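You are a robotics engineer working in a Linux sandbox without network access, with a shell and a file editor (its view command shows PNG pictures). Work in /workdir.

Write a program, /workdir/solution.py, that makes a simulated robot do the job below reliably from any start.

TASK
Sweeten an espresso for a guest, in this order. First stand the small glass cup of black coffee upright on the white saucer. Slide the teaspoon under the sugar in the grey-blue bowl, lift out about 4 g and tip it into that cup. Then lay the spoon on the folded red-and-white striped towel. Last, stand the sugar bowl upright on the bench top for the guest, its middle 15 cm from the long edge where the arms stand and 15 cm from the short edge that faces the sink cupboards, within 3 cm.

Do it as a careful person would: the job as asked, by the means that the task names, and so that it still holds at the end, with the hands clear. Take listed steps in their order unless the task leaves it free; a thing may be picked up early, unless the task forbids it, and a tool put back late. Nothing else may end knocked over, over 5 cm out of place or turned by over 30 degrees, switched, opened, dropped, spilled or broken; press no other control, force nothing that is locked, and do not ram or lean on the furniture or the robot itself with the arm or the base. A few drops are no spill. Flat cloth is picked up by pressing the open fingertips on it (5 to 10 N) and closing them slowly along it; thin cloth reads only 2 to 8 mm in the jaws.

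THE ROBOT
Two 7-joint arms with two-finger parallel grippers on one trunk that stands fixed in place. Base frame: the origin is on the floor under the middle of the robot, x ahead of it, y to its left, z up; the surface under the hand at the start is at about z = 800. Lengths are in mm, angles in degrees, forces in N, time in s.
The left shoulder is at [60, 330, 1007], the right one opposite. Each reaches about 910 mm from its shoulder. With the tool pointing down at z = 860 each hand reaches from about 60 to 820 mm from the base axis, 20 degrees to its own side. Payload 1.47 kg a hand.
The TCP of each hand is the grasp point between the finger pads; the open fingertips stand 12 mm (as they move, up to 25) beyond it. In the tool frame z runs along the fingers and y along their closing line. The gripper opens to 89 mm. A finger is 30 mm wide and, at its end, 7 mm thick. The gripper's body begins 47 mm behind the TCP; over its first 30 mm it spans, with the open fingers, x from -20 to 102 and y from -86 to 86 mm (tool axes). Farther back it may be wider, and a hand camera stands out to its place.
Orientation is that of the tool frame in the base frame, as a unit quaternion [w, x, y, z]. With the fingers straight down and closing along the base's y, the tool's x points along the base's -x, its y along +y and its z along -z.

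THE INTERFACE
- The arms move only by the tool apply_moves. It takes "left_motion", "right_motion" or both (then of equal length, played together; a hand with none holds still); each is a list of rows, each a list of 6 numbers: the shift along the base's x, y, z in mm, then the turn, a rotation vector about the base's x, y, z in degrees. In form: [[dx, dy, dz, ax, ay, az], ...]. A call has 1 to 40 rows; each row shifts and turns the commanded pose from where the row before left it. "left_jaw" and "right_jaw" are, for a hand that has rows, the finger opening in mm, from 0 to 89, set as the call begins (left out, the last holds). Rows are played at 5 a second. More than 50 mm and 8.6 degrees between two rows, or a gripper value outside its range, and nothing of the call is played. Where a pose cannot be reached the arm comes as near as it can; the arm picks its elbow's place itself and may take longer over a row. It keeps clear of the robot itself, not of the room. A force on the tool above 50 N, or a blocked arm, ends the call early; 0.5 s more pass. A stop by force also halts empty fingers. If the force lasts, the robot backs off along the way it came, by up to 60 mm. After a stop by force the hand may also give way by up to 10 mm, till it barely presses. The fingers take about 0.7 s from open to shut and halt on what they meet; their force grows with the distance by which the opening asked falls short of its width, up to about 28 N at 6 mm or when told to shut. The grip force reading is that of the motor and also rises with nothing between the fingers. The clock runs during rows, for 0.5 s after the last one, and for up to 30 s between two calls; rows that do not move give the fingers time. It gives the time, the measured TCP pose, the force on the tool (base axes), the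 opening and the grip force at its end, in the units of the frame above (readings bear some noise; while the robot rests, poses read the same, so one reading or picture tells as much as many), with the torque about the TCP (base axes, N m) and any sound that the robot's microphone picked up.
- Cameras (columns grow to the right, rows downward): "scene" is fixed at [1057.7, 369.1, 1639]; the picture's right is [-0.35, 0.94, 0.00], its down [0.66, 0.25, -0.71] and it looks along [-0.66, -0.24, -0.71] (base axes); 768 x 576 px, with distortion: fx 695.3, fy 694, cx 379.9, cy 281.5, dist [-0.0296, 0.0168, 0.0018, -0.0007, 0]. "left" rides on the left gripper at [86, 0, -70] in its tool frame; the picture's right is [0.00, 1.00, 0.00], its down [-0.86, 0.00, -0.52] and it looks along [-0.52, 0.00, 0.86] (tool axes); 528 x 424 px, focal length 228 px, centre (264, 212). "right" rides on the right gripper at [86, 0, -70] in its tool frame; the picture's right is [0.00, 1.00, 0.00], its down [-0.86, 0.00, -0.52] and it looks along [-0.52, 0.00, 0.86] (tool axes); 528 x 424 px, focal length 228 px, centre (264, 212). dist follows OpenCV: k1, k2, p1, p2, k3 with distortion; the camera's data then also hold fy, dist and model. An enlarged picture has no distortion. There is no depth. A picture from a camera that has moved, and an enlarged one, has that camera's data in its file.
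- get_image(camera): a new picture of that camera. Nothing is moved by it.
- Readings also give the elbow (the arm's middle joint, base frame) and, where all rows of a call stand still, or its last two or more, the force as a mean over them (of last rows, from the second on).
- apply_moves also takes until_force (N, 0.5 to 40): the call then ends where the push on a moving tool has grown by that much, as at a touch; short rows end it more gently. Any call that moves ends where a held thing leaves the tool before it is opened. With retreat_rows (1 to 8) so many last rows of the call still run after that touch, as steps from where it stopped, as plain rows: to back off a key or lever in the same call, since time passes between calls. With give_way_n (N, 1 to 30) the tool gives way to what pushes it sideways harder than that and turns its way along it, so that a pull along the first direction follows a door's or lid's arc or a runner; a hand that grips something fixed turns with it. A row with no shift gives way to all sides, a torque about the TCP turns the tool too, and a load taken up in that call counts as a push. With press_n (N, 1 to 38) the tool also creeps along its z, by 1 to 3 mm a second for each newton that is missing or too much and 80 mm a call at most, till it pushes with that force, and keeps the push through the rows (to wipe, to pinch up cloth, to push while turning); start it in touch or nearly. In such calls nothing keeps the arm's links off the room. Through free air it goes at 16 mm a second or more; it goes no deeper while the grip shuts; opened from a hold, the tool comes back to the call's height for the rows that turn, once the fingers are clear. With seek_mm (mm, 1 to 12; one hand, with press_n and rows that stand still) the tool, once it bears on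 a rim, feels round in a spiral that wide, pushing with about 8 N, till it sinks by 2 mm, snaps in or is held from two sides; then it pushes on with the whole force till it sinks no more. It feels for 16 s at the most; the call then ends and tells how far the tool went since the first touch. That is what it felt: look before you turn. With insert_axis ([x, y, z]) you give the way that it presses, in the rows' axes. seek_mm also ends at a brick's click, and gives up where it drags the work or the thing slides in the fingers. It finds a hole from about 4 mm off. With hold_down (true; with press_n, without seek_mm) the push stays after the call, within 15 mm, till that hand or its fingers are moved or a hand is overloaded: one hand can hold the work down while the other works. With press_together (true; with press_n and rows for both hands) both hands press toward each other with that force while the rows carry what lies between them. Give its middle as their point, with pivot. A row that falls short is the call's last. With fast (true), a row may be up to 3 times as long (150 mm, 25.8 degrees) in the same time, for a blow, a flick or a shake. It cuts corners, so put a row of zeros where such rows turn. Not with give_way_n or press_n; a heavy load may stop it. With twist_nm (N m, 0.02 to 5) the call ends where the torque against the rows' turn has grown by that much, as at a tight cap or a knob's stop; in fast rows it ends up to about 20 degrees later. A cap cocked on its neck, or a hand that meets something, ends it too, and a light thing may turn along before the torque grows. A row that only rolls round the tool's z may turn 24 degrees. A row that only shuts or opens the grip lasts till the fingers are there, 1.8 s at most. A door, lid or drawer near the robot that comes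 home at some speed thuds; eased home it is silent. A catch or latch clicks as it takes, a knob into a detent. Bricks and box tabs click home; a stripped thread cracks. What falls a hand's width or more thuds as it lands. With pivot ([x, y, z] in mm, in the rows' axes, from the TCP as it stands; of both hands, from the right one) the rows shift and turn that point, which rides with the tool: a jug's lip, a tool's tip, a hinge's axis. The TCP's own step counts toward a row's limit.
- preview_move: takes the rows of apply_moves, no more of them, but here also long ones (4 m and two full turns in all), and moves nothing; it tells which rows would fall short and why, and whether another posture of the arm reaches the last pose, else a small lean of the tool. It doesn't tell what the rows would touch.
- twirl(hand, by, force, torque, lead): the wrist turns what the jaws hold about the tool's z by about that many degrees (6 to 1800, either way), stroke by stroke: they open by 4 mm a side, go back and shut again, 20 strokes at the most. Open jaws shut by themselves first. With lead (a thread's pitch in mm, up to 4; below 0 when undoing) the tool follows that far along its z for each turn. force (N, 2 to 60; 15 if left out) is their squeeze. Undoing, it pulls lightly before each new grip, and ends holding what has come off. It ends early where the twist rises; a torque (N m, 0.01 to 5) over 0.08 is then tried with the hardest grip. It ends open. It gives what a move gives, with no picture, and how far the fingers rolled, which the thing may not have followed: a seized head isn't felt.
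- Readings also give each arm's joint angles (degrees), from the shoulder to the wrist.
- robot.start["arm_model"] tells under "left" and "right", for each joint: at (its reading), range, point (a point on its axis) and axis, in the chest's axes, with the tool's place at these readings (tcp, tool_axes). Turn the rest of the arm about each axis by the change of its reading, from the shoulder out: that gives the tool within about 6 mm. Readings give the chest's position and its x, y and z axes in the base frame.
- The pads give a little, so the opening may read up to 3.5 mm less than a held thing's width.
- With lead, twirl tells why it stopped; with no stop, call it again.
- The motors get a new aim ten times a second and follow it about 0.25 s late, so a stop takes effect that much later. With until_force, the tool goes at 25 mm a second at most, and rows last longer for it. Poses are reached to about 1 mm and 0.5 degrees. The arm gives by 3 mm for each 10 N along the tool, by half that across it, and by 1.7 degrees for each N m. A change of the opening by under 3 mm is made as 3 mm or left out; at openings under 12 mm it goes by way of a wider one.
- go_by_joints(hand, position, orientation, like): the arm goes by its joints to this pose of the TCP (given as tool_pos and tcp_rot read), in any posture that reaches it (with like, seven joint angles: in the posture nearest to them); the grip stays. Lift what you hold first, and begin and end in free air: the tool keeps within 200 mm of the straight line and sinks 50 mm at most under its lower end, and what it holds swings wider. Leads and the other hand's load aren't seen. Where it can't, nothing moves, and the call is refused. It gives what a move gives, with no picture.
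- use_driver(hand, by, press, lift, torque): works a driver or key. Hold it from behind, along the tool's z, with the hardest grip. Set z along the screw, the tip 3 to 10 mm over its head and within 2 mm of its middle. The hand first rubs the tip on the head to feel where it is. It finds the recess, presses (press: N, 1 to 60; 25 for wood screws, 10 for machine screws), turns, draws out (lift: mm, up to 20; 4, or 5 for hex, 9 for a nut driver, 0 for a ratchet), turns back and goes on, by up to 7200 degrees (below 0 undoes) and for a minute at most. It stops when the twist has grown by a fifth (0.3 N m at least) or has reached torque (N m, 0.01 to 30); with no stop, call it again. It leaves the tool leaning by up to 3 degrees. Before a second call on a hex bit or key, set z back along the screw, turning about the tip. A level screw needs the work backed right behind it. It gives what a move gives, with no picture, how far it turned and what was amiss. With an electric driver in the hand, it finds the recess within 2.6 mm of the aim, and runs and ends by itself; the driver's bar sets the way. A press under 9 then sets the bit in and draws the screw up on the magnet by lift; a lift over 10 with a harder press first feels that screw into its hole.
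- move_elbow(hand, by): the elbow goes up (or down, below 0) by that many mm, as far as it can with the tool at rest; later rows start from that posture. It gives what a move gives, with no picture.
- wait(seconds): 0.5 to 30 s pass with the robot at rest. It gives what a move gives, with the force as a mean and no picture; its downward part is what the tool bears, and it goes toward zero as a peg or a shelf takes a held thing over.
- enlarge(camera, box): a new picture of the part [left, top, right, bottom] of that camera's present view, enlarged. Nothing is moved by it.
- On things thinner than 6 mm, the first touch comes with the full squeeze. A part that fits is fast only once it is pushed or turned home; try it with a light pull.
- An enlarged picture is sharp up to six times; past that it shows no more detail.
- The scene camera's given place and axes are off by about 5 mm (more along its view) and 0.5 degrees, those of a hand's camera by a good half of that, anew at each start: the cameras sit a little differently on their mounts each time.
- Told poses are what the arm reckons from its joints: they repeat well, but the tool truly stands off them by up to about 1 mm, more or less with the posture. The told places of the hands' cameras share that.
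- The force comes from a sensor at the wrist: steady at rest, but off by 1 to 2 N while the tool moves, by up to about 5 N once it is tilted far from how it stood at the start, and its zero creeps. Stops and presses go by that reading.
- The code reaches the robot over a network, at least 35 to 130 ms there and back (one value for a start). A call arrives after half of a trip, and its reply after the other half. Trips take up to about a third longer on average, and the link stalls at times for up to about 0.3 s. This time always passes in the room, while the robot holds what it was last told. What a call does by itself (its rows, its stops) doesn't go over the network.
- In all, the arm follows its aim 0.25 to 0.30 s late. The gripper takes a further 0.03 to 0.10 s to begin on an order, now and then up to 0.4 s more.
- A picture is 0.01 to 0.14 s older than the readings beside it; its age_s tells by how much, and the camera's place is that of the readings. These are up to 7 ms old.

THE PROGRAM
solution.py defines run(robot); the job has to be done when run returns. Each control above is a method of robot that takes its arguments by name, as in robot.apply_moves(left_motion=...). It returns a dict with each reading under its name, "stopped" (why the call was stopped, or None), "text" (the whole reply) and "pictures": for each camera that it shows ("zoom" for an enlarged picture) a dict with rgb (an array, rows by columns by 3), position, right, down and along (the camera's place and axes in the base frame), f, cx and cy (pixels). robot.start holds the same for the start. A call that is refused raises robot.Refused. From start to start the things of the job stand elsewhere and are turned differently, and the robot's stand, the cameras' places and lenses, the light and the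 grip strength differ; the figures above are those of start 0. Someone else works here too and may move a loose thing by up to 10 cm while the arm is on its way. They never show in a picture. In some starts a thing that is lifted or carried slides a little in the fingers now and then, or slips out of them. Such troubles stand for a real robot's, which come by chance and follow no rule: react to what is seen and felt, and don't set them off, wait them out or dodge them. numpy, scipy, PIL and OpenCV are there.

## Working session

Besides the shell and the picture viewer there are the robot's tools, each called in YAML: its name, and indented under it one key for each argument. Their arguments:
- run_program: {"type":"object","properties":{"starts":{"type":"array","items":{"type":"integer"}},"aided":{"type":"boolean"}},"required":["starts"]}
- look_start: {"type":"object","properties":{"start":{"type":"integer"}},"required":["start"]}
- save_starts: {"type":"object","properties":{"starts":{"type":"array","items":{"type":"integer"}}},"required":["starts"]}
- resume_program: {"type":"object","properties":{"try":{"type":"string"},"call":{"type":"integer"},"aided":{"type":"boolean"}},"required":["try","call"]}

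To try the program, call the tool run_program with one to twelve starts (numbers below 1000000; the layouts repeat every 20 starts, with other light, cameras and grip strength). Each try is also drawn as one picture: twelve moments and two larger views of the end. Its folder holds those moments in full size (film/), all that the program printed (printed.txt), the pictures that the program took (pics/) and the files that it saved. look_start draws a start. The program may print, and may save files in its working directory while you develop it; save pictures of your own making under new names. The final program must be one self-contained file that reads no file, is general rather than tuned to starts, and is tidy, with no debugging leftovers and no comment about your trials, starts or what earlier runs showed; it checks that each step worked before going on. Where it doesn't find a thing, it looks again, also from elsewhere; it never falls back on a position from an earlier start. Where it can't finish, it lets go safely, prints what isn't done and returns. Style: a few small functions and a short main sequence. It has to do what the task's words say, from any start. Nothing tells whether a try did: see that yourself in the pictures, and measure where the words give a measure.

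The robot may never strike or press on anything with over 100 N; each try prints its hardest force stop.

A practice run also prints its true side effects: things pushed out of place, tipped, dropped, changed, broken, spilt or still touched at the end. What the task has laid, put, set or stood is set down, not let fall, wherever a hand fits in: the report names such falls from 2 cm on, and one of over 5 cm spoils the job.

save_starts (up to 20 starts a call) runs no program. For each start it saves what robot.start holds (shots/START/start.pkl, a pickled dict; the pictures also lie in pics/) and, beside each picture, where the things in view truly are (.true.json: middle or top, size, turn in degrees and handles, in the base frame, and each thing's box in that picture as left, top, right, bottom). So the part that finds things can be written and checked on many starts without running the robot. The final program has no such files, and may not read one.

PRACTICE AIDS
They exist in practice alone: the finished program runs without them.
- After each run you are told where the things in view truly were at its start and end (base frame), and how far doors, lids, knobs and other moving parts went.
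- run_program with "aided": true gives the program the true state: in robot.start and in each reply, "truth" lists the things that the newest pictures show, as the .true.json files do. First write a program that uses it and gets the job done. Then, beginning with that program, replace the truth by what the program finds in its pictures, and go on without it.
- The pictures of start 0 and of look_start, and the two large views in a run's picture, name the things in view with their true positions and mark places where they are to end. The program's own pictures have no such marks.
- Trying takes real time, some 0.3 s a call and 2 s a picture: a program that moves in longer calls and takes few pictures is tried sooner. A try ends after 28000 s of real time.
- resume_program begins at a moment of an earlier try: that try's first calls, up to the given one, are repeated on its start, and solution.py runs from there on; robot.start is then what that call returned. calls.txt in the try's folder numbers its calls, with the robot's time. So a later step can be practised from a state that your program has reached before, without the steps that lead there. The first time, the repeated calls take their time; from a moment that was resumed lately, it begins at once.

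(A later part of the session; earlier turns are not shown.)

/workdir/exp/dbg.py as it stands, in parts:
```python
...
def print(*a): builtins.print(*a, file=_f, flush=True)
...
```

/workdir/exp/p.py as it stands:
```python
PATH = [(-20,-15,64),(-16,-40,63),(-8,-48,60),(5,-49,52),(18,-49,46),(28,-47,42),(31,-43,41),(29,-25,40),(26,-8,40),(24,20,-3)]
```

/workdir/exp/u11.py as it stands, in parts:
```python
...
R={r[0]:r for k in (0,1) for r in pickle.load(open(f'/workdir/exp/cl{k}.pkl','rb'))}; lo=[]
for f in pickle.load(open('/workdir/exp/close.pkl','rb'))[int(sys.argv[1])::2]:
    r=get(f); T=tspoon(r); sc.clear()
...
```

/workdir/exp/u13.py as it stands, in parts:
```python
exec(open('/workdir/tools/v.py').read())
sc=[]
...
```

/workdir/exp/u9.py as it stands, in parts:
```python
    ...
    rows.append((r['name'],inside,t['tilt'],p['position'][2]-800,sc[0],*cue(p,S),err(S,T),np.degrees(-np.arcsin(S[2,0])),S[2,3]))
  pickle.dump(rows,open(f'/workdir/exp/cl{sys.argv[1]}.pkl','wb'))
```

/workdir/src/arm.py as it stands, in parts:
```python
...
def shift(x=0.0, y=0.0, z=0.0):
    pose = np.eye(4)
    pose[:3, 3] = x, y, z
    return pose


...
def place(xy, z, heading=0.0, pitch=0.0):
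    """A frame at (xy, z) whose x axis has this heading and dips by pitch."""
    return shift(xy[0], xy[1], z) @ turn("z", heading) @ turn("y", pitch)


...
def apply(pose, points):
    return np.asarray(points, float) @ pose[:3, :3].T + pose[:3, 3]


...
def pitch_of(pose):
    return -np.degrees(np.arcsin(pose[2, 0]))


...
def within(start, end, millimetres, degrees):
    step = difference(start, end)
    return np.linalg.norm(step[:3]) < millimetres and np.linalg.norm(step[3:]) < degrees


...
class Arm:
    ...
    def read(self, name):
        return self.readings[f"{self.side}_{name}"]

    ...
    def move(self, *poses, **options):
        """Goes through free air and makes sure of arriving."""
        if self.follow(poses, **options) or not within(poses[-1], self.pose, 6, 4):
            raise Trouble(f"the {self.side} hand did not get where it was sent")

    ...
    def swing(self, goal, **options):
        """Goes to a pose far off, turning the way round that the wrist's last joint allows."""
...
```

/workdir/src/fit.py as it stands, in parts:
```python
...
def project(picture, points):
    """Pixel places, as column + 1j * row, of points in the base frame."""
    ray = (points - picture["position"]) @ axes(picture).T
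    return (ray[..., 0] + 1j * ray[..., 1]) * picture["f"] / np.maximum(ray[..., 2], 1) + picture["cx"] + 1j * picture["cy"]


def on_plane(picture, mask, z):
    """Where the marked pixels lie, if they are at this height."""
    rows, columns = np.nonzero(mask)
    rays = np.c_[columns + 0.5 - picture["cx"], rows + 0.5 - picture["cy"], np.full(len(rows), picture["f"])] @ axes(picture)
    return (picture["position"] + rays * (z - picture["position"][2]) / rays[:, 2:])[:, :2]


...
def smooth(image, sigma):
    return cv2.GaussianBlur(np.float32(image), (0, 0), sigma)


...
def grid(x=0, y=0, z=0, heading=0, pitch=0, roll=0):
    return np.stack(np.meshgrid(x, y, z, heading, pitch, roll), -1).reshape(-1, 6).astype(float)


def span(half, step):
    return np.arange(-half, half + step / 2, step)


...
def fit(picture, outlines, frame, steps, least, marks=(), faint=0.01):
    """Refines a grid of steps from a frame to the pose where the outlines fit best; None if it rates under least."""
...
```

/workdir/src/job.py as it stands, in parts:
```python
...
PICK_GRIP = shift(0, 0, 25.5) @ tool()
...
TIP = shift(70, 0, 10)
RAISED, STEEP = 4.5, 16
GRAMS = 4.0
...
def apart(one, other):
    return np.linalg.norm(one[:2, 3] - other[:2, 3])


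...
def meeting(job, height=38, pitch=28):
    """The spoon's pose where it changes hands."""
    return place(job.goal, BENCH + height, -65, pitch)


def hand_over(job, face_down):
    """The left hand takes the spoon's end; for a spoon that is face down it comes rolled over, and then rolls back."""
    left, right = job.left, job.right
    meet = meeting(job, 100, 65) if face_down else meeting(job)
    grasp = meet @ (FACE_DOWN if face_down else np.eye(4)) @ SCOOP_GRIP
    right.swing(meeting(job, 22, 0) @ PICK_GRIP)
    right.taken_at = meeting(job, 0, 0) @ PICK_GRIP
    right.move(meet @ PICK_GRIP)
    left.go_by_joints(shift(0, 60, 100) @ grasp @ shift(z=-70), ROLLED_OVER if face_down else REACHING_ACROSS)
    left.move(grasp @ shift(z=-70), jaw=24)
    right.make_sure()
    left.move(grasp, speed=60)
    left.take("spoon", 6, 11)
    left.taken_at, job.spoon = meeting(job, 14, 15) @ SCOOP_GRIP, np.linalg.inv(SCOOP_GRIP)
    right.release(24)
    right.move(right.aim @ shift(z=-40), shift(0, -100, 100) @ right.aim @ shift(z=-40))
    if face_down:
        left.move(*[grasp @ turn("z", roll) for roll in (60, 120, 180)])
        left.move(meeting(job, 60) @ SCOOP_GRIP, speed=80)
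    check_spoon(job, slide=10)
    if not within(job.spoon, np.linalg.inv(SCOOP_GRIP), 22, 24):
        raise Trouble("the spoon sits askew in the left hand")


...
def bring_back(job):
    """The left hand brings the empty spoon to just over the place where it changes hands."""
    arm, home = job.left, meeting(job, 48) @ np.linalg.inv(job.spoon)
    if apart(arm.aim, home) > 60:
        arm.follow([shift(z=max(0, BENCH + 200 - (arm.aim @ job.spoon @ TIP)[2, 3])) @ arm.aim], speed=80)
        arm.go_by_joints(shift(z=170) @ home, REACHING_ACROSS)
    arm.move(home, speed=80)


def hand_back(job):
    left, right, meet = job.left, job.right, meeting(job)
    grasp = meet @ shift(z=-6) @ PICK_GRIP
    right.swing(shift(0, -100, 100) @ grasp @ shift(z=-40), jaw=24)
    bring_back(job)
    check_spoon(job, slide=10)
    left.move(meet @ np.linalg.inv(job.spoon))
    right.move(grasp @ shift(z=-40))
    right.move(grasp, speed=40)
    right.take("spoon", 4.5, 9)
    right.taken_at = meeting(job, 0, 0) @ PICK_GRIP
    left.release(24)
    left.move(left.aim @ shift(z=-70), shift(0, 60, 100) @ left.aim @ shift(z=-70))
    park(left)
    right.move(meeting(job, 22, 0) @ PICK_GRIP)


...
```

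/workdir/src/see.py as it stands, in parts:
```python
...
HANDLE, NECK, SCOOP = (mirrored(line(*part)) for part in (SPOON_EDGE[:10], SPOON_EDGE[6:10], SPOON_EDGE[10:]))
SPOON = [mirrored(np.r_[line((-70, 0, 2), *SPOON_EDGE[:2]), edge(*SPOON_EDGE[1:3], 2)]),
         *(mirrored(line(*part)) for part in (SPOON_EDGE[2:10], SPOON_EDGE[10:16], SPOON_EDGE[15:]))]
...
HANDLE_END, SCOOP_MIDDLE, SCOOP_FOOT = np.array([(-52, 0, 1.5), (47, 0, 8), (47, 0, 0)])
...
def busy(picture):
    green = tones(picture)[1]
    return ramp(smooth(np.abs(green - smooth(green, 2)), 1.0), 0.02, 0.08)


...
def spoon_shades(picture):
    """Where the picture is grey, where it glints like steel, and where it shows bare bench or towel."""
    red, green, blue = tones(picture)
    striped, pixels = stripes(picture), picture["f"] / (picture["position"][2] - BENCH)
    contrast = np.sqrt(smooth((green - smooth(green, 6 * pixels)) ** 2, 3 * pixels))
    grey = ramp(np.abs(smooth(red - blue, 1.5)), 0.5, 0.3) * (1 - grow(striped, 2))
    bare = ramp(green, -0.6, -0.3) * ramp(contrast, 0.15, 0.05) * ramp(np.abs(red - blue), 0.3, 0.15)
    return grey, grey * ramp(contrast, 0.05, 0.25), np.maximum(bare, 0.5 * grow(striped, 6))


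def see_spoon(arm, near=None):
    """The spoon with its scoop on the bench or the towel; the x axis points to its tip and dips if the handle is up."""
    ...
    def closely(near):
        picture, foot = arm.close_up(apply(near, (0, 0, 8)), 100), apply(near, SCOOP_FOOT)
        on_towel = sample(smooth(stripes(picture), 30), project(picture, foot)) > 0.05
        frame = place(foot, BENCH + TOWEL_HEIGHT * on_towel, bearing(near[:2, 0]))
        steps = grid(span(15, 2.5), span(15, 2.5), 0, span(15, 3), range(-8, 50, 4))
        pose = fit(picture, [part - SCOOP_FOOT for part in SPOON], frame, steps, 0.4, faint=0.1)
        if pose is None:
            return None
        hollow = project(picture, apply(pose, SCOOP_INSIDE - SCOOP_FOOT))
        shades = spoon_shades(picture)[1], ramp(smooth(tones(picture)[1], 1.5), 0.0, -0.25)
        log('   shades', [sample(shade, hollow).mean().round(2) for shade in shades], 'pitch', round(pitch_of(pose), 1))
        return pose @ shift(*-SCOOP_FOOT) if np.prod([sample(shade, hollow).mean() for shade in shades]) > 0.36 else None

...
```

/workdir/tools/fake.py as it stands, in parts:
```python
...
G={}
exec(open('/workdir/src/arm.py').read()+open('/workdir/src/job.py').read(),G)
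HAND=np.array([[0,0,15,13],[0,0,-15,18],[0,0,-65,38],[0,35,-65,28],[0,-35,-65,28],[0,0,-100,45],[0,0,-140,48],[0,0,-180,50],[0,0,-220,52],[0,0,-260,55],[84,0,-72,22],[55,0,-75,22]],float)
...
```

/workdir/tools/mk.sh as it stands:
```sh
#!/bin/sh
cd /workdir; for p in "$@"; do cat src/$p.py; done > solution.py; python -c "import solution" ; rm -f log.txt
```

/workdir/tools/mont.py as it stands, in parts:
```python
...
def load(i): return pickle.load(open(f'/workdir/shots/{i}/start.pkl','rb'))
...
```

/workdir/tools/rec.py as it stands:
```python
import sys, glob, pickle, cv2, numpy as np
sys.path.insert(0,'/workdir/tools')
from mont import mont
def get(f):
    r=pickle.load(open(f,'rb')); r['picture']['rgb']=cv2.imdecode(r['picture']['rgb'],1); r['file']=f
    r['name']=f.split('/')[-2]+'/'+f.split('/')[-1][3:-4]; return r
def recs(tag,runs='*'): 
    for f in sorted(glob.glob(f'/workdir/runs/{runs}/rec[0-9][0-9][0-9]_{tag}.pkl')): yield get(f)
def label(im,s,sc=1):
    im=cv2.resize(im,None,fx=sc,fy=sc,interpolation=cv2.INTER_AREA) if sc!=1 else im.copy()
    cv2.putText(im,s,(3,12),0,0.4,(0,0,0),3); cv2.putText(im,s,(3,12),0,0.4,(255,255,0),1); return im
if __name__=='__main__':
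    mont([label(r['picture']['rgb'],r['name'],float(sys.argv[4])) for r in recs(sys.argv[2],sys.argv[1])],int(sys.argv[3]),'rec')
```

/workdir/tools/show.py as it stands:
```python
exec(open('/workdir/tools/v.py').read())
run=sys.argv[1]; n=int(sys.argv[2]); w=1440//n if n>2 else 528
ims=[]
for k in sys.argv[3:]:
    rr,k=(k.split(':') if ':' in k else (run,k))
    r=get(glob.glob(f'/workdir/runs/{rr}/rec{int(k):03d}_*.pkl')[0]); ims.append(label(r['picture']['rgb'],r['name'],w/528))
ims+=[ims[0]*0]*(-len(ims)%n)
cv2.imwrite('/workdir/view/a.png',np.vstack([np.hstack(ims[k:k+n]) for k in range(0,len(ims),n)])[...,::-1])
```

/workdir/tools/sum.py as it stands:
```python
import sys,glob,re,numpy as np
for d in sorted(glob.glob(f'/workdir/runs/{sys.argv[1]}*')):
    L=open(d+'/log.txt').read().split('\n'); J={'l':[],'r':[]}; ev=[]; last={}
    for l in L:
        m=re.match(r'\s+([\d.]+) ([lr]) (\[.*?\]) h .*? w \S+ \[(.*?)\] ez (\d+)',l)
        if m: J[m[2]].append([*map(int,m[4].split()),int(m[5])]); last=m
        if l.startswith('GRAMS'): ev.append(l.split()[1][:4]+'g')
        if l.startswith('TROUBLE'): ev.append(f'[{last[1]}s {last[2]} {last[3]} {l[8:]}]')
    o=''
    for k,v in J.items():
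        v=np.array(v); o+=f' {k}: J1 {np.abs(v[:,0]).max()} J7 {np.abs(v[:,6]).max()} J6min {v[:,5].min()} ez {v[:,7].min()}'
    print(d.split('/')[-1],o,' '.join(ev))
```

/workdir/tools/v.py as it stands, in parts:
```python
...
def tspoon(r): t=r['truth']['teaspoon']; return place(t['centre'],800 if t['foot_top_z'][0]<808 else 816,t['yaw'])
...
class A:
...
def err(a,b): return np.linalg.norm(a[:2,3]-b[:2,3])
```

```bash
cd /workdir && python - <<'E'
s=open('src/job.py').read()
s=s.replace("right.move(right.aim @ shift(z=-40), shift(0, -100, 100) @ right.aim @ shift(z=-40))","right.move(right.aim @ shift(z=-40), standing_by(job))")
s=s.replace("right.swing(shift(0, -100, 100) @ grasp @ shift(z=-40), jaw=24)","right.swing(standing_by(job), jaw=24)")
s=s.replace('''def hand_over(''','''def standing_by(job):
    return shift(0, -100, 100) @ meeting(job) @ PICK_GRIP @ shift(z=-40)


def hand_over(''')
s=s.replace("    if apart(arm.aim, home) > 60:","    if not within(arm.aim, home, 80, 45):")
open('src/job.py','w').write(s)
E
tools/mk.sh arm fit see debug job x
```

```text
(no output)
```

run_program:
  starts: [202,211,218,214]
  aided: true

```text
start 202: the program ran to its end; ended at 178 s after 104 calls; force stops 0; side effects: none; picture: runs/033_start202/film.png
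truly, at the start (base frame, mm): small glass cup middle [771.0, 165.0, 838.0], turned 20.0 degrees; saucer middle [475.0, 120.0, 810.0], turned 160.0 degrees; teaspoon middle [591.0, -328.0, 807.0], turned -25.0 degrees; sugar bowl middle [500.0, -100.0, 883.0], turned -90.0 degrees; folded tea towel middle [720.0, -138.0, 808.0], turned 177.0 degrees; coffee bench front top [520.0, 470.0, 800.0], turned -90.0 degrees; sugar box middle [500.0, -100.0, 827.0], turned -90.0 degrees; steam machine brew button middle [738.0, 697.0, 1031.0], slid to -0.0 (shut 0.0, open 2.0); folding cup shelf middle [701.0, 778.0, 945.0], turned to 92.0 degrees (shut 0.0, open 92.0); steam machine capsule lid middle [777.0, 757.0, 1105.0], turned to -0.0 degrees (shut 0.0, open 100.0); steam wand middle [771.0, 707.0, 940.0], turned to 0.0 degrees (shut 0.0, open 72.0)
truly, at the end (base frame, mm): small glass cup middle [771.0, 165.0, 838.0], turned 20.0 degrees; saucer middle [475.0, 120.0, 810.0], turned 160.0 degrees; teaspoon middle [718.0, -138.0, 824.0], turned 16.0 degrees; sugar bowl middle [500.0, -100.0, 883.0], turned -90.0 degrees; folded tea towel middle [720.0, -138.0, 808.0], turned 177.0 degrees; coffee bench front top [520.0, 470.0, 800.0], turned -90.0 degrees; sugar box middle [500.0, -100.0, 827.0], turned -90.0 degrees; dark coffee capsule middle [883.0, -71.0, 818.0], turned -38.0 degrees; decaf coffee capsule middle [923.0, -168.0, 818.0], turned -180.0 degrees; mild coffee capsule middle [927.0, -119.0, 818.0], turned 104.0 degrees; wooden capsule tray middle [925.0, -145.0, 809.0], turned -93.0 degrees; dark coffee capsule middle [928.0, -75.0, 818.0], turned 62.0 degrees; decaf coffee capsule middle [972.0, -171.0, 818.0], turned -97.0 degrees; mild coffee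 capsule middle [975.0, -123.0, 818.0], turned 19.0 degrees; vanilla coffee capsule middle [968.0, -219.0, 818.0], turned -101.0 degrees; dark coffee capsule middle [976.0, -77.0, 818.0], turned 108.0 degrees
truly, parts that move: steam machine brew button slides from 0 (shut) to 2 (open) mm: -0 at the start, -0 to -0 on the way, -0 at the end; folding cup shelf turns from 0 (shut) to 92 (open) degrees: 92 at the start, 92 to 92 on the way, 92 at the end; steam machine capsule lid turns from 0 (shut) to 100 (open) degrees: -0 at the start, -0 to -0 on the way, -0 at the end; steam wand turns from 0 (shut) to 72 (open) degrees: 0 at the start, 0 to 0 on the way, 0 at the end
The job is done.

start 211: the program ran to its end; ended at 249 s after 147 calls; force stops 0; side effects: none; picture: runs/033_start211/film.png
truly, at the start (base frame, mm): small glass cup middle [776.0, 287.0, 838.0], turned -167.0 degrees; saucer middle [537.0, 363.0, 810.0], turned 168.0 degrees; teaspoon middle [404.0, -266.0, 807.0], turned 92.0 degrees; sugar bowl middle [500.0, -100.0, 883.0], turned -90.0 degrees; folded tea towel middle [690.0, -117.0, 808.0], turned -110.0 degrees; coffee bench front top [520.0, 470.0, 800.0], turned -90.0 degrees; sugar box middle [500.0, -100.0, 827.0], turned -90.0 degrees; folding cup shelf middle [701.0, 778.0, 945.0], turned to 92.0 degrees (shut 0.0, open 92.0)
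truly, at the end (base frame, mm): small glass cup middle [776.0, 287.0, 838.0], turned -167.0 degrees; saucer middle [537.0, 363.0, 810.0], turned 168.0 degrees; teaspoon middle [686.0, -119.0, 824.0], turned 18.0 degrees; sugar bowl middle [500.0, -100.0, 883.0], turned -90.0 degrees; folded tea towel middle [690.0, -118.0, 808.0], turned -109.0 degrees; coffee bench front top [520.0, 470.0, 800.0], turned -90.0 degrees; sugar box middle [500.0, -100.0, 827.0], turned -90.0 degrees; decaf coffee capsule middle [874.0, -166.0, 818.0], turned 55.0 degrees; dark coffee capsule middle [883.0, -71.0, 818.0], turned -38.0 degrees; decaf coffee capsule middle [923.0, -168.0, 818.0], turned -180.0 degrees; mild coffee capsule middle [927.0, -119.0, 818.0], turned 104.0 degrees; wooden capsule tray middle [925.0, -145.0, 809.0], turned -93.0 degrees; dark coffee capsule middle [928.0, -75.0, 818.0], turned 62.0 degrees; vanilla coffee capsule middle [922.0, -219.0, 818.0], turned 105.0 degrees; decaf coffee capsule middle [972.0, -171.0, 818.0], turned -97.0 degrees; mild coffee capsule middle [975.0, -123.0, 818.0], turned 19.0 degrees
truly, parts that move: folding cup shelf turns from 0 (shut) to 92 (open) degrees: 92 at the start, 92 to 92 on the way, 92 at the end
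The job is done.

start 218: the program ran to its end; ended at 210 s after 127 calls; force stops 0; side effects: teaspoon tipped; picture: runs/033_start218/film.png
truly, at the start (base frame, mm): small glass cup middle [624.0, 312.0, 838.0], turned 66.0 degrees; saucer middle [392.0, 178.0, 810.0], turned -98.0 degrees; teaspoon middle [525.0, -306.0, 807.0], turned 75.0 degrees; sugar bowl middle [450.0, -100.0, 883.0], turned -90.0 degrees; folded tea towel middle [676.0, -310.0, 808.0], turned 178.0 degrees; coffee bench front top [470.0, 470.0, 800.0], turned -90.0 degrees; sugar box middle [450.0, -100.0, 827.0], turned -90.0 degrees
truly, at the end (base frame, mm): small glass cup middle [624.0, 312.0, 838.0], turned 66.0 degrees; saucer middle [392.0, 178.0, 810.0], turned -98.0 degrees; teaspoon middle [674.0, -310.0, 825.0], turned 2.0 degrees; sugar bowl middle [450.0, -100.0, 883.0], turned -90.0 degrees; folded tea towel middle [676.0, -311.0, 808.0], turned 178.0 degrees; coffee bench front top [470.0, 470.0, 800.0], turned -90.0 degrees; steel waste bowl middle [870.0, -370.0, 835.0], turned -90.0 degrees; used dark coffee capsule middle [867.0, -351.0, 817.0], turned -90.0 degrees; decaf coffee capsule middle [824.0, -166.0, 818.0], turned 55.0 degrees; used mild coffee capsule middle [874.0, -390.0, 817.0], turned -20.0 degrees; vanilla coffee capsule middle [872.0, -219.0, 818.0], turned 105.0 degrees; decaf coffee capsule middle [873.0, -168.0, 818.0], turned -180.0 degrees; vanilla coffee capsule middle [918.0, -219.0, 818.0], turned -101.0 degrees; sugar box middle [450.0, -100.0, 827.0], turned -90.0 degrees; wooden capsule tray middle [875.0, -145.0, 809.0], turned -93.0 degrees; mild coffee capsule middle [877.0, -119.0, 818.0], turned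 104.0 degrees
truly, parts that move: cup size dial turns from -50 (shut) to 50 (open) degrees: -50 at the start, -50 to -50 on the way, -50 at the end; steam machine brew button slides from 0 (shut) to 2 (open) mm: -0 at the start, -0 to -0 on the way, -0 at the end; steam wand turns from 0 (shut) to 72 (open) degrees: 0 at the start, 0 to 0 on the way, 0 at the end; folding cup shelf turns from 0 (shut) to 92 (open) degrees: 92 at the start, 92 to 92 on the way, 92 at the end
The spoon was lost from sight.
The job is done.

start 214: the program ran to its end; ended at 192 s after 104 calls; force stops 0; side effects: none; picture: runs/033_start214/film.png
truly, at the start (base frame, mm): small glass cup middle [624.0, 308.0, 838.0], turned 68.0 degrees; saucer middle [358.0, 201.0, 810.0], turned 4.0 degrees; teaspoon middle [348.0, -300.0, 807.0], turned -94.0 degrees; sugar bowl middle [400.0, 0.0, 883.0], turned -90.0 degrees; folded tea towel middle [600.0, -51.0, 808.0], turned -93.0 degrees; coffee bench front top [420.0, 570.0, 800.0], turned -90.0 degrees; sugar box middle [400.0, 0.0, 827.0], turned -90.0 degrees; used vanilla coffee capsule middle [618.0, 737.0, 814.0], turned -86.0 degrees; steam wand middle [671.0, 807.0, 940.0], turned to 0.0 degrees (shut 0.0, open 72.0); steam machine drip tray middle [642.0, 833.0, 828.0], turned -55.0 degrees; decaf coffee capsule middle [774.0, -66.0, 818.0], turned 55.0 degrees
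truly, at the end (base frame, mm): small glass cup middle [624.0, 308.0, 838.0], turned 68.0 degrees; saucer middle [358.0, 201.0, 810.0], turned 4.0 degrees; teaspoon middle [598.0, -51.0, 824.0], turned 27.0 degrees; sugar bowl middle [400.0, 0.0, 883.0], turned -90.0 degrees; folded tea towel middle [600.0, -52.0, 808.0], turned -93.0 degrees; coffee bench front top [420.0, 570.0, 800.0], turned -90.0 degrees; sugar box middle [400.0, 0.0, 827.0], turned -90.0 degrees; decaf coffee capsule middle [774.0, -66.0, 818.0], turned 55.0 degrees; dark coffee capsule middle [783.0, 29.0, 818.0], turned -38.0 degrees; decaf coffee capsule middle [823.0, -68.0, 818.0], turned -180.0 degrees; vanilla coffee capsule middle [822.0, -119.0, 818.0], turned 105.0 degrees; mild coffee capsule middle [827.0, -19.0, 818.0], turned 104.0 degrees; wooden capsule tray middle [825.0, -45.0, 809.0], turned -93.0 degrees; dark coffee capsule middle [828.0, 25.0, 818.0], turned 62.0 degrees; decaf coffee capsule middle [872.0, -71.0, 818.0], turned -97.0 degrees; mild coffee capsule middle [875.0, -23.0, 818.0], turned 19.0 degrees
truly, parts that move: steam wand turns from 0 (shut) to 72 (open) degrees: 0 at the start, 0 to 0 on the way, 0 at the end; froth dial turns from -60 (shut) to 60 (open) degrees: 60 at the start, 60 to 60 on the way, 60 at the end
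The job is done.
```

```bash
cd /workdir && python tools/sum.py 033; for s in 218 211; do echo == $s; grep -v "^   [0-9 ]*\.[0-9] [lr] " runs/033_start$s/log.txt | awk '/STEP lay_spoon/{f=1} f' | sed 's/np.float32//g' | grep -v JOINTS | cut -c1-110 | paste -sd' ' | sed 's/  */ /g; s/SEE/\nSEE/g' | cut -c1-330 | head -24; done
```

```text
033_start202  l: J1 95 J7 131 J6min 4 ez 1164 r: J1 63 J7 70 J6min 37 ez 1177 
033_start211  l: J1 95 J7 130 J6min 4 ez 1162 r: J1 127 J7 82 J6min 30 ez 1141 
033_start214  l: J1 133 J7 153 J6min -29 ez 1216 r: J1 67 J7 102 J6min 36 ez 1225 
033_start218  l: J1 108 J7 136 J6min -6 ez 1183 r: J1 122 J7 81 J6min 36 ez 1177 [124.3s r [ 478. -330.  956.] the spoon was lost from sight]
== 218
STEP lay_spoon rec 12 towel towel size (155.3522186279297, 138.85635375976562) 
SEE towel [ 674. -305.9 816. ] 0 err [-2. 4.1] rec 13 spoon fit 0.17 of 0.01 [ 8.6 -30.7 0. 294.9 0. 0. ] rec 14 spoonZ fit 0.59 of 0.4 [ 4.5 1.9 0. 1.4 -5.1 0. ] shades [(0.91), (0.76)] pitch -5.1 
SEE spoon [ 479.4 -328.5 795.8] -64 err [1.4 0.5] rec 15 spoonZ fit 0.55 of 0.4 [ 0.2 -0.8 0. 0.4 7. 0. ] shades [(0.97), (0.83)] pitch 7.0 
SEE spoon [ 478.5 -329.4 805.7] -63 err [ 0.5 -0.4] rec 16 spoonZ fit 0.21 of 0.4 [-1.6 15.1 0. -8.3 48.2 0. ] rec 17 spoon fit 0.05 of 0.01 [ 86.7 84.2 0. 265.7 0. 0. ] rec 18 spoonZ fit 0.41 of 0.4 [-1.4 2. 0. 9.6 12.2 0. ] shades [(0.72), (0.49)] pitch 12.2 fit 0.04 of 0.01 [-176.7 45.3 0. 80.6 0. 0. ] rec 19 spoonZ fit 0.36 
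SEE spoon None rec 21 spoonZ fit 0.1 of 0.4 [-5.8 8.2 0. -1.6 52.6 0. ] rec 22 spoon fit 0.11 of 0.01 [-63.8 -6.7 0. 302.1 0. 0. ] rec 23 spoonZ fit 0.51 of 0.4 [ 8.3 -2.9 0. -4.1 6.5 0. ] shades [(0.66), (0.52)] pitch 6.5 fit 0.04 of 0.01 [-182.4 277.3 0. 119.8 0. 0. ] rec 24 spoonZ fit 0.3 of 0.4 [ 8.4 -5.1 0. -3.4 7. 0. ] fit
SEE spoon None TROUBLE the spoon was lost from sight STEP lay_spoon rec 26 towel towel size (155.18894958496094, 138.74610900878906) 
SEE towel [ 674.1 -305.7 816. ] 0 err [-1.9 4.3] rec 27 spoon fit 0.13 of 0.01 [ -14.6 -119.6 0. 298.3 0. 0. ] rec 28 spoonZ fit 0.53 of 0.4 [ 0.8 -1. 0. -3.5 15.5 0. ] shades [(0.92), (0.8)] pitch 15.5 
SEE spoon [ 456.3 -414.6 812.5] -65 err [1.3 0.4] rec 29 spoonZ fit 0.56 of 0.4 [ 5.3 -0.8 0. 1.5 8.1 0. ] shades [(0.94), (0.8)] pitch 8.1 
SEE spoon [ 456.2 -419.1 806.6] -64 err [ 1.2 -4.1] rec 30 spoonZ fit 0.51 of 0.4 [ 0.9 0.1 0. -0. 9.4 0. ] shades [(0.94), (0.83)] pitch 9.4 
SEE spoon [ 456.8 -420. 807.7] -64 err [ 1.8 -5. ] rec 31 spoonZ fit 0.54 of 0.4 [-1.2 0.6 0. 0.2 9.4 0. ] shades [(0.96), (0.81)] pitch 9.4 
SEE spoon [ 456.6 -418.8 807.7] -64 err [ 1.6 -3.8] rec 32 spoonZ fit 0.54 of 0.4 [-1.8 1.5 0. 1.8 6.5 0. ] shades [(0.94), (0.85)] pitch 6.5 
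SEE spoon [ 479.6 -329.7 805.3] -49 err [ 1.6 -1.7] rec 33 spoonZ fit 0.5 of 0.4 [-0.2 0.6 0. 0. 0.2 0. ] shades [(0.97), (0.88)] pitch 0.2 
SEE spoon [ 479.7 -328.9 800.2] -49 err [ 1.7 -0.9] rec 34 spoonZ fit 0.49 of 0.4 [ 0.4 0. 0. 0.2 -0.6 0. ] shades [(0.96), (0.87)] pitch -0.6 
SEE spoon [ 479.8 -329.3 799.5] -49 err [ 1.8 -1.3] rec 35 towel towel size (151.66973876953125, 137.42959594726562) 
SEE towel [ 676.9 -310.2 816. ] 0 err [ 0.9 -0.2] rec 36 spoonZ fit 0.54 of 0.4 [-2. -0.6 0. -0.1 13.6 0. ] shades [(0.78), (0.87)] pitch 13.6 
SEE spoon [ 673.3 -310.5 811.1] 2 err [-0.7 -0.5] rec 37 towel towel size (154.58892822265625, 138.48081970214844) 
SEE towel [ 676.5 -311.4 816. ] 0 err [ 0.5 -0.4]
== 211
STEP lay_spoon rec 15 towel towel size (140.75636291503906, 158.8050994873047) 
SEE towel [ 689.4 -116.8 816. ] 0 err [-0.6 0.2] rec 16 spoon fit 0.45 of 0.01 [ 59.5 -30.3 0. 292.8 0. 0. ] rec 17 spoonZ fit 0.62 of 0.4 [ 4.3 2.3 0. 1.9 -5.6 0. ] shades [(0.96), (0.78)] pitch -5.6 
SEE spoon [ 530.2 -323.7 795.4] -65 err [3.2 1.3] rec 18 spoonZ fit 0.57 of 0.4 [0.4 1.3 0. 2.3 8.2 0. ] shades [(0.99), (0.85)] pitch 8.2 
SEE spoon [ 530. -324.6 806.7] -63 err [3. 0.4] rec 19 spoonZ fit 0.22 of 0.4 [-4.6 10.1 0. -5.8 26.5 0. ] rec 20 spoon fit 0.05 of 0.01 [-101.3 93.2 0. 314.6 0. 0. ] rec 21 spoonZ fit 0.42 of 0.4 [ 1.9 -4.9 0. -7.7 -5. 0. ] shades [(0.97), (0.83)] pitch -5.0 
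SEE spoon [ 469.8 -305.3 795.9] -53 err [-0.2 -7.3] rec 22 spoonZ fit 0.59 of 0.4 [-5.8 -0.3 0. -9.7 5.3 0. ] shades [(0.99), (0.86)] pitch 5.3 
SEE spoon [ 472.8 -296.7 804.3] -63 err [2.8 1.3] rec 23 spoonZ fit 0.56 of 0.4 [1.2 0.8 0. 0.2 6.9 0. ] shades [(0.95), (0.91)] pitch 6.9 
SEE spoon [ 474. -297.6 805.6] -63 err [4. 0.4] rec 24 spoonZ fit 0.53 of 0.4 [0.5 0.1 0. 0.1 8.7 0. ] shades [(0.93), (0.88)] pitch 8.7 
SEE spoon [ 474.4 -298.2 807.1] -63 err [ 4.4 -0.2] rec 25 spoonZ fit 0.59 of 0.4 [-2.7 3.8 0. 1.3 8.1 0. ] shades [(0.99), (0.84)] pitch 8.1 
SEE spoon [ 533. -325.6 806.6] -66 err [2. 0.4] rec 26 spoonZ fit 0.54 of 0.4 [1.9 1.2 0. 0.4 8.6 0. ] shades [(0.94), (0.88)] pitch 8.6 
SEE spoon [ 534.6 -327. 807. ] -65 err [ 3.6 -1. ] rec 27 spoonZ fit 0.55 of 0.4 [ 0.6 0.1 0. -0.1 8.6 0. ] shades [(0.93), (0.9)] pitch 8.6 
SEE spoon [ 535. -327.5 807. ] -65 err [ 4. -1.5] rec 28 held_spoonZ fit 0.72 of 0.25 [ 3.3 -0.5 0. 0. -0.5 3.1] 
SEE held_spoon [ 3.3 -0.5 -0. ] [ 0. -0.5 3.1] 0.2 [-3.8 0.8 3.5] rec 29 held_spoonZ fit 0.71 of 0.25 [ 3.1 -0.8 0. 0. -0. 3.2] 
SEE held_spoon [ 3.1 -0.8 -0. ] [ 0. -0. 3.2] 0.2 [-4.1 0.8 2.8] rec 30 towel towel size (139.79208374023438, 154.5153350830078) 
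SEE towel [ 692.8 -117.3 816. ] 0 err [ 2.8 -0.3] rec 31 spoonZ fit 0.51 of 0.4 [ -1.9 -1.4 0. -1.3 -10.9 0. ] shades [(0.92), (0.81)] pitch -10.9 
SEE spoon [ 689.2 -118.5 791.1] 17 err [3.2 0.5] rec 32 towel towel size (140.4818115234375, 156.92893981933594) 
SEE towel [ 691.8 -117.2 816. ] 0 err [1.8 0.8]
```

```bash
cd /workdir && python tools/show.py 033_start218 3 31 32 33 34 23 032_start207:19
```

```text
(no output)
```

View /workdir/view/a.png

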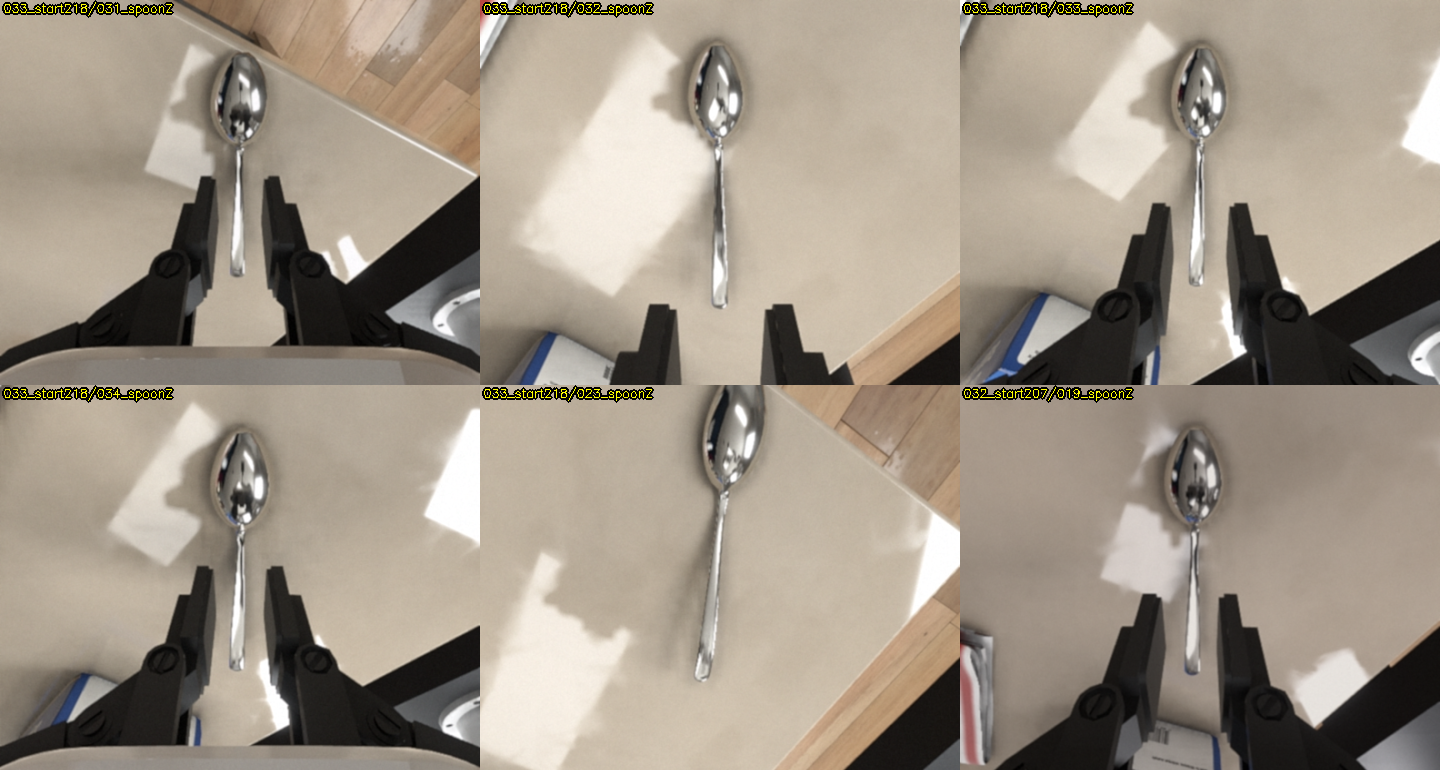

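```bash
cd /workdir && python - <<'E'
s=open('src/see.py').read()
s=s.replace('''span(15, 3), range(-8, 50, 4))
        pose = fit(picture, [part - SCOOP_FOOT for part in SPOON], frame, steps, 0.4, faint=0.1)
''','''span(15, 3), range(-8, 48, 2))
        past_end = 1 - 0.5 * busy(picture), grid((-75, -78, -81), span(4, 4), 2)[:, :3] - SCOOP_FOOT
        pose = fit(picture, [part - SCOOP_FOOT for part in SPOON], frame, steps, 0.35, [past_end], 0.1)
''')
open('src/see.py','w').write(s)
E
cat > exp/u14.py <<'E'
exec(open('/workdir/tools/v.py').read())
sc=[]
def log(*a):
    if a[0]=='   fit': sc.append(round(float(a[1]),2))
    if a[0]=='   shades': sc.append(round(float(np.prod(a[1])),2))
locate=lambda a,n,r,c:c(n); rows=[]
F=pickle.load(open('/workdir/exp/close.pkl','rb'))+sorted(glob.glob('/workdir/runs/03[23]*/rec*_spoonZ.pkl'))
for f in F[int(sys.argv[1])::2]:
    r=get(f); p=r['picture']; T=tspoon(r); t=r['truth']['teaspoon']; px=project(p,apply(T,[(70,0,10),(-70,0,2)]))
    inside=(px.real>0).all() and (px.real<528).all() and (px.imag>0).all() and (px.imag<424).all()
    if inside: N=T@place((4,-3),0,4)
    else:
        m=np.zeros((424,528),bool); m[212,264]=1; xy=on_plane(p,m,808)[0]
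        if np.linalg.norm(xy-T[:2,3])<90: continue
        N=fit(p,[HANDLE,SCOOP],place(xy,800),grid(span(20,4),span(20,4),0,range(0,360,6)),-1,faint=0.1)
    sc.clear(); S=see_spoon(A(r),N)
    rows.append((r['name'],inside,t['tilt'],p['position'][2]-800,sc[:],None if S is None else (err(S,T),pitch_of(S))))
pickle.dump(rows,open(f'/workdir/exp/cl{sys.argv[1]}.pkl','wb'))
E
cat > exp/u15.py <<'E'
import pickle,numpy as np
np.set_printoptions(precision=2,suppress=True,linewidth=200)
R=sorted(pickle.load(open('/workdir/exp/cl0.pkl','rb'))+pickle.load(open('/workdir/exp/cl1.pkl','rb')),key=lambda r:r[0])
print('missed',[(r[0],r[4]) for r in R if r[1] and r[5] is None]); print('false',[(r[0],r[4]) for r in R if not r[1] and r[5] is not None], sum(not r[1] for r in R))
T=[r for r in R if r[1] and r[5]]
print('score',np.percentile([r[4] for r in T],[0,3,10,50],axis=0).T,'err',np.percentile([r[5][0] for r in T],[50,90,99,100]))
for lo,hi in((0,130),(130,180),(180,280),(280,500)):
    for n,a,b in(('up',0,25),('down',150,190),('prop',25,60)):
        v=np.sort([r[5][1] for r in T if lo<=r[3]<hi and a<=r[2]<b]); print(lo,n,len(v),v[:4],v[-4:])
E
python exp/u14.py 0 & python exp/u14.py 1; wait; python exp/u15.py
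```

```text
missed [('021_start131/059_spoonZ', [0.12]), ('024_start122/019_spoonZ', [0.33]), ('024_start122/021_spoonZ', [0.32]), ('029_start27/016_spoonZ', [0.33]), ('031_start213/020_spoonZ', [0.33]), ('033_start211/019_spoonZ', [0.34]), ('033_start211/021_spoonZ', [0.34])]
false [] 76
score [[0.36 0.43 0.48 0.57]
 [0.37 0.52 0.6  0.75]] err [1.63 3.15 5.33 7.84]
0 up 63 [-0.61 -0.24  0.09  0.1 ] [ 2.12  3.71  4.45 10.11]
0 down 10 [7.63 7.8  7.97 8.02] [8.23 8.27 8.96 8.99]
0 prop 2 [38.94 39.08] [38.94 39.08]
130 up 77 [-10.93  -8.75  -5.62  -4.23] [3.97 4.61 4.69 5.09]
130 down 10 [7.51 7.67 7.74 8.13] [8.2  8.24 8.93 9.49]
130 prop 0 [] []
180 up 103 [-7.98 -3.44 -3.2  -1.52] [12.35 12.55 13.97 15.39]
180 down 14 [3.68 4.11 5.02 5.81] [ 8.39  9.75 11.32 18.85]
180 prop 0 [] []
280 up 61 [-11.09 -10.51  -6.95  -4.11] [ 4.48  5.21  9.65 11.84]
280 down 8 [-8.63 -6.5  -5.33 -5.05] [ 5.32  8.21  8.48 10.23]
280 prop 2 [33.86 37.15] [33.86 37.15]
```

```bash
cd /workdir && python - <<'E'
import pickle,numpy as np
R=sorted(pickle.load(open('/workdir/exp/cl0.pkl','rb'))+pickle.load(open('/workdir/exp/cl1.pkl','rb')),key=lambda r:r[0])
print([(r[0],r[2],round(r[3]),r[4],round(r[5][1],1)) for r in R if r[1] and r[5] and r[3]<180 and r[2]<25 and abs(r[5][1])>3.5])
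print(sorted([r[4] for r in R if not r[1]])[-14:])
E
```

```text
[('021_start142/036_spoonZ', 18, 148, [0.44, 0.83], np.float64(-10.9)), ('021_start142/037_spoonZ', 18, 122, [0.48, 0.91], np.float64(10.1)), ('027_start147/017_spoonZ', 13, 146, [0.44, 0.8], np.float64(5.1)), ('027_start147/018_spoonZ', 13, 123, [0.44, 0.81], np.float64(4.4)), ('029_start7/009_spoonZ', 0, 148, [0.4, 0.77], np.float64(-5.6)), ('029_start7/011_spoonZ', 0, 148, [0.45, 0.8], np.float64(-4.2)), ('031_start213/019_spoonZ', 0, 142, [0.45, 0.64], np.float64(-8.7)), ('031_start217/020_spoonZ', 0, 114, [0.45, 0.86], np.float64(3.7)), ('032_start211/012_spoonZ', 5, 139, [0.39, 0.76], np.float64(4.0)), ('032_start211/014_spoonZ', 5, 139, [0.38, 0.83], np.float64(4.7)), ('032_start211/015_spoonZ', 5, 139, [0.38, 0.74], np.float64(4.6))]
[[0.41, 0.29], [0.41, 0.3], [0.42, 0.0], [0.42, 0.28], [0.42, 0.28], [0.42, 0.3], [0.43, 0.1], [0.43, 0.18], [0.43, 0.31], [0.44, 0.0], [0.44, 0.08], [0.45, 0.11], [0.47, 0.06], [0.5, 0.29]]
```

```bash
cd /workdir && sed -i 's/steps, 0.35, \[past_end\]/steps, 0.32, [past_end]/' src/see.py && sed -i 's/RAISED, STEEP = 4.5, 16/RAISED, STEEP = 5.5, 17/' src/job.py && tools/mk.sh arm fit see debug job && grep -n " 8[0-3]\.[0-9] s" runs/029_start27/calls.txt
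```

```text
43:43 80.0 s apply_moves
44:44 81.7 s move_elbow
```

resume_program:
  try: "029_start27"
  call: 44
  aided: true

```text
start 27: the program ran to its end; ended at 609 s after 313 calls; force stops 0; side effects: none; picture: runs/034_start27/film.png
truly, at the start (base frame, mm): small glass cup middle [700.0, 472.0, 838.0], turned -160.0 degrees; saucer middle [433.0, 385.0, 810.0], turned 20.0 degrees; teaspoon middle [412.0, -246.0, 807.0], turned 156.0 degrees; sugar bowl middle [450.0, -50.0, 883.0], turned -90.0 degrees; folded tea towel middle [647.0, -90.0, 808.0], turned 5.0 degrees; coffee bench front top [470.0, 520.0, 800.0], turned -90.0 degrees; sugar box middle [450.0, -50.0, 827.0], turned -90.0 degrees; cup size dial middle [682.0, 745.0, 1063.0], turned to -50.0 degrees (shut -50.0, open 50.0); steam machine brew button middle [688.0, 747.0, 1031.0], slid to -0.0 (shut 0.0, open 2.0); folding cup shelf middle [651.0, 828.0, 945.0], turned to 92.0 degrees (shut 0.0, open 92.0); used vanilla coffee capsule middle [667.0, 687.0, 814.0], turned -86.0 degrees; steam wand middle [721.0, 757.0, 940.0], turned to 0.0 degrees (shut 0.0, open 72.0); steam machine capsule lid middle [727.0, 807.0, 1105.0], turned to -0.0 degrees (shut 0.0, open 100.0)
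truly, at the end (base frame, mm): small glass cup middle [427.0, 376.0, 844.0], turned -125.0 degrees; saucer middle [433.0, 385.0, 810.0], turned 20.0 degrees; teaspoon middle [648.0, -101.0, 824.0], turned 10.0 degrees; sugar bowl middle [480.0, -279.0, 829.0], turned -89.0 degrees; folded tea towel middle [647.0, -90.0, 808.0], turned 5.0 degrees; coffee bench front top [470.0, 520.0, 800.0], turned -90.0 degrees; sugar box middle [450.0, -50.0, 827.0], turned -90.0 degrees; decaf coffee capsule middle [824.0, -116.0, 818.0], turned 55.0 degrees; steel waste bowl middle [870.0, -320.0, 835.0], turned -90.0 degrees; vanilla coffee capsule middle [872.0, -169.0, 818.0], turned 105.0 degrees; decaf coffee capsule middle [873.0, -118.0, 818.0], turned -180.0 degrees; cup size dial middle [682.0, 745.0, 1063.0], turned to -50.0 degrees (shut -50.0, open 50.0); wooden capsule tray middle [875.0, -95.0, 809.0], turned -93.0 degrees; steam machine brew button middle [688.0, 747.0, 1031.0], slid to -0.0 (shut 0.0, open 2.0); dark coffee capsule middle [833.0, -21.0, 818.0], turned -38.0 degrees; used vanilla coffee capsule middle [667.0, 687.0, 814.0], turned -86.0 degrees
truly, parts that move: cup size dial turns from -50 (shut) to 50 (open) degrees: -50 at the start, -50 to -50 on the way, -50 at the end; steam machine brew button slides from 0 (shut) to 2 (open) mm: -0 at the start, -0 to -0 on the way, -0 at the end; folding cup shelf turns from 0 (shut) to 92 (open) degrees: 92 at the start, 92 to 92 on the way, 92 at the end; steam wand turns from 0 (shut) to 72 (open) degrees: 0 at the start, 0 to 0 on the way, 0 at the end; steam machine capsule lid turns from 0 (shut) to 100 (open) degrees: -0 at the start, -0 to -0 on the way, -0 at the end; froth dial turns from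 -60 (shut) to 60 (open) degrees: 60 at the start, 60 to 60 on the way, 60 at the end; latte machine capsule lid turns from 0 (shut) to 85 (open) degrees: -0 at the start, -0 to -0 on the way, -0 at the end; espresso button slides from 0 (shut) to 2 (open) mm: -0 at the start, -0 to -0 on the way, -0 at the end
The spoon was lost from sight.
The spoon was lost from sight.
The spoon was lost from sight.
The spoon was lost from sight.
The spoon was lost from sight.
The spoon was lost from sight.
The spoon slipped out of the right hand.
The job is done.
```

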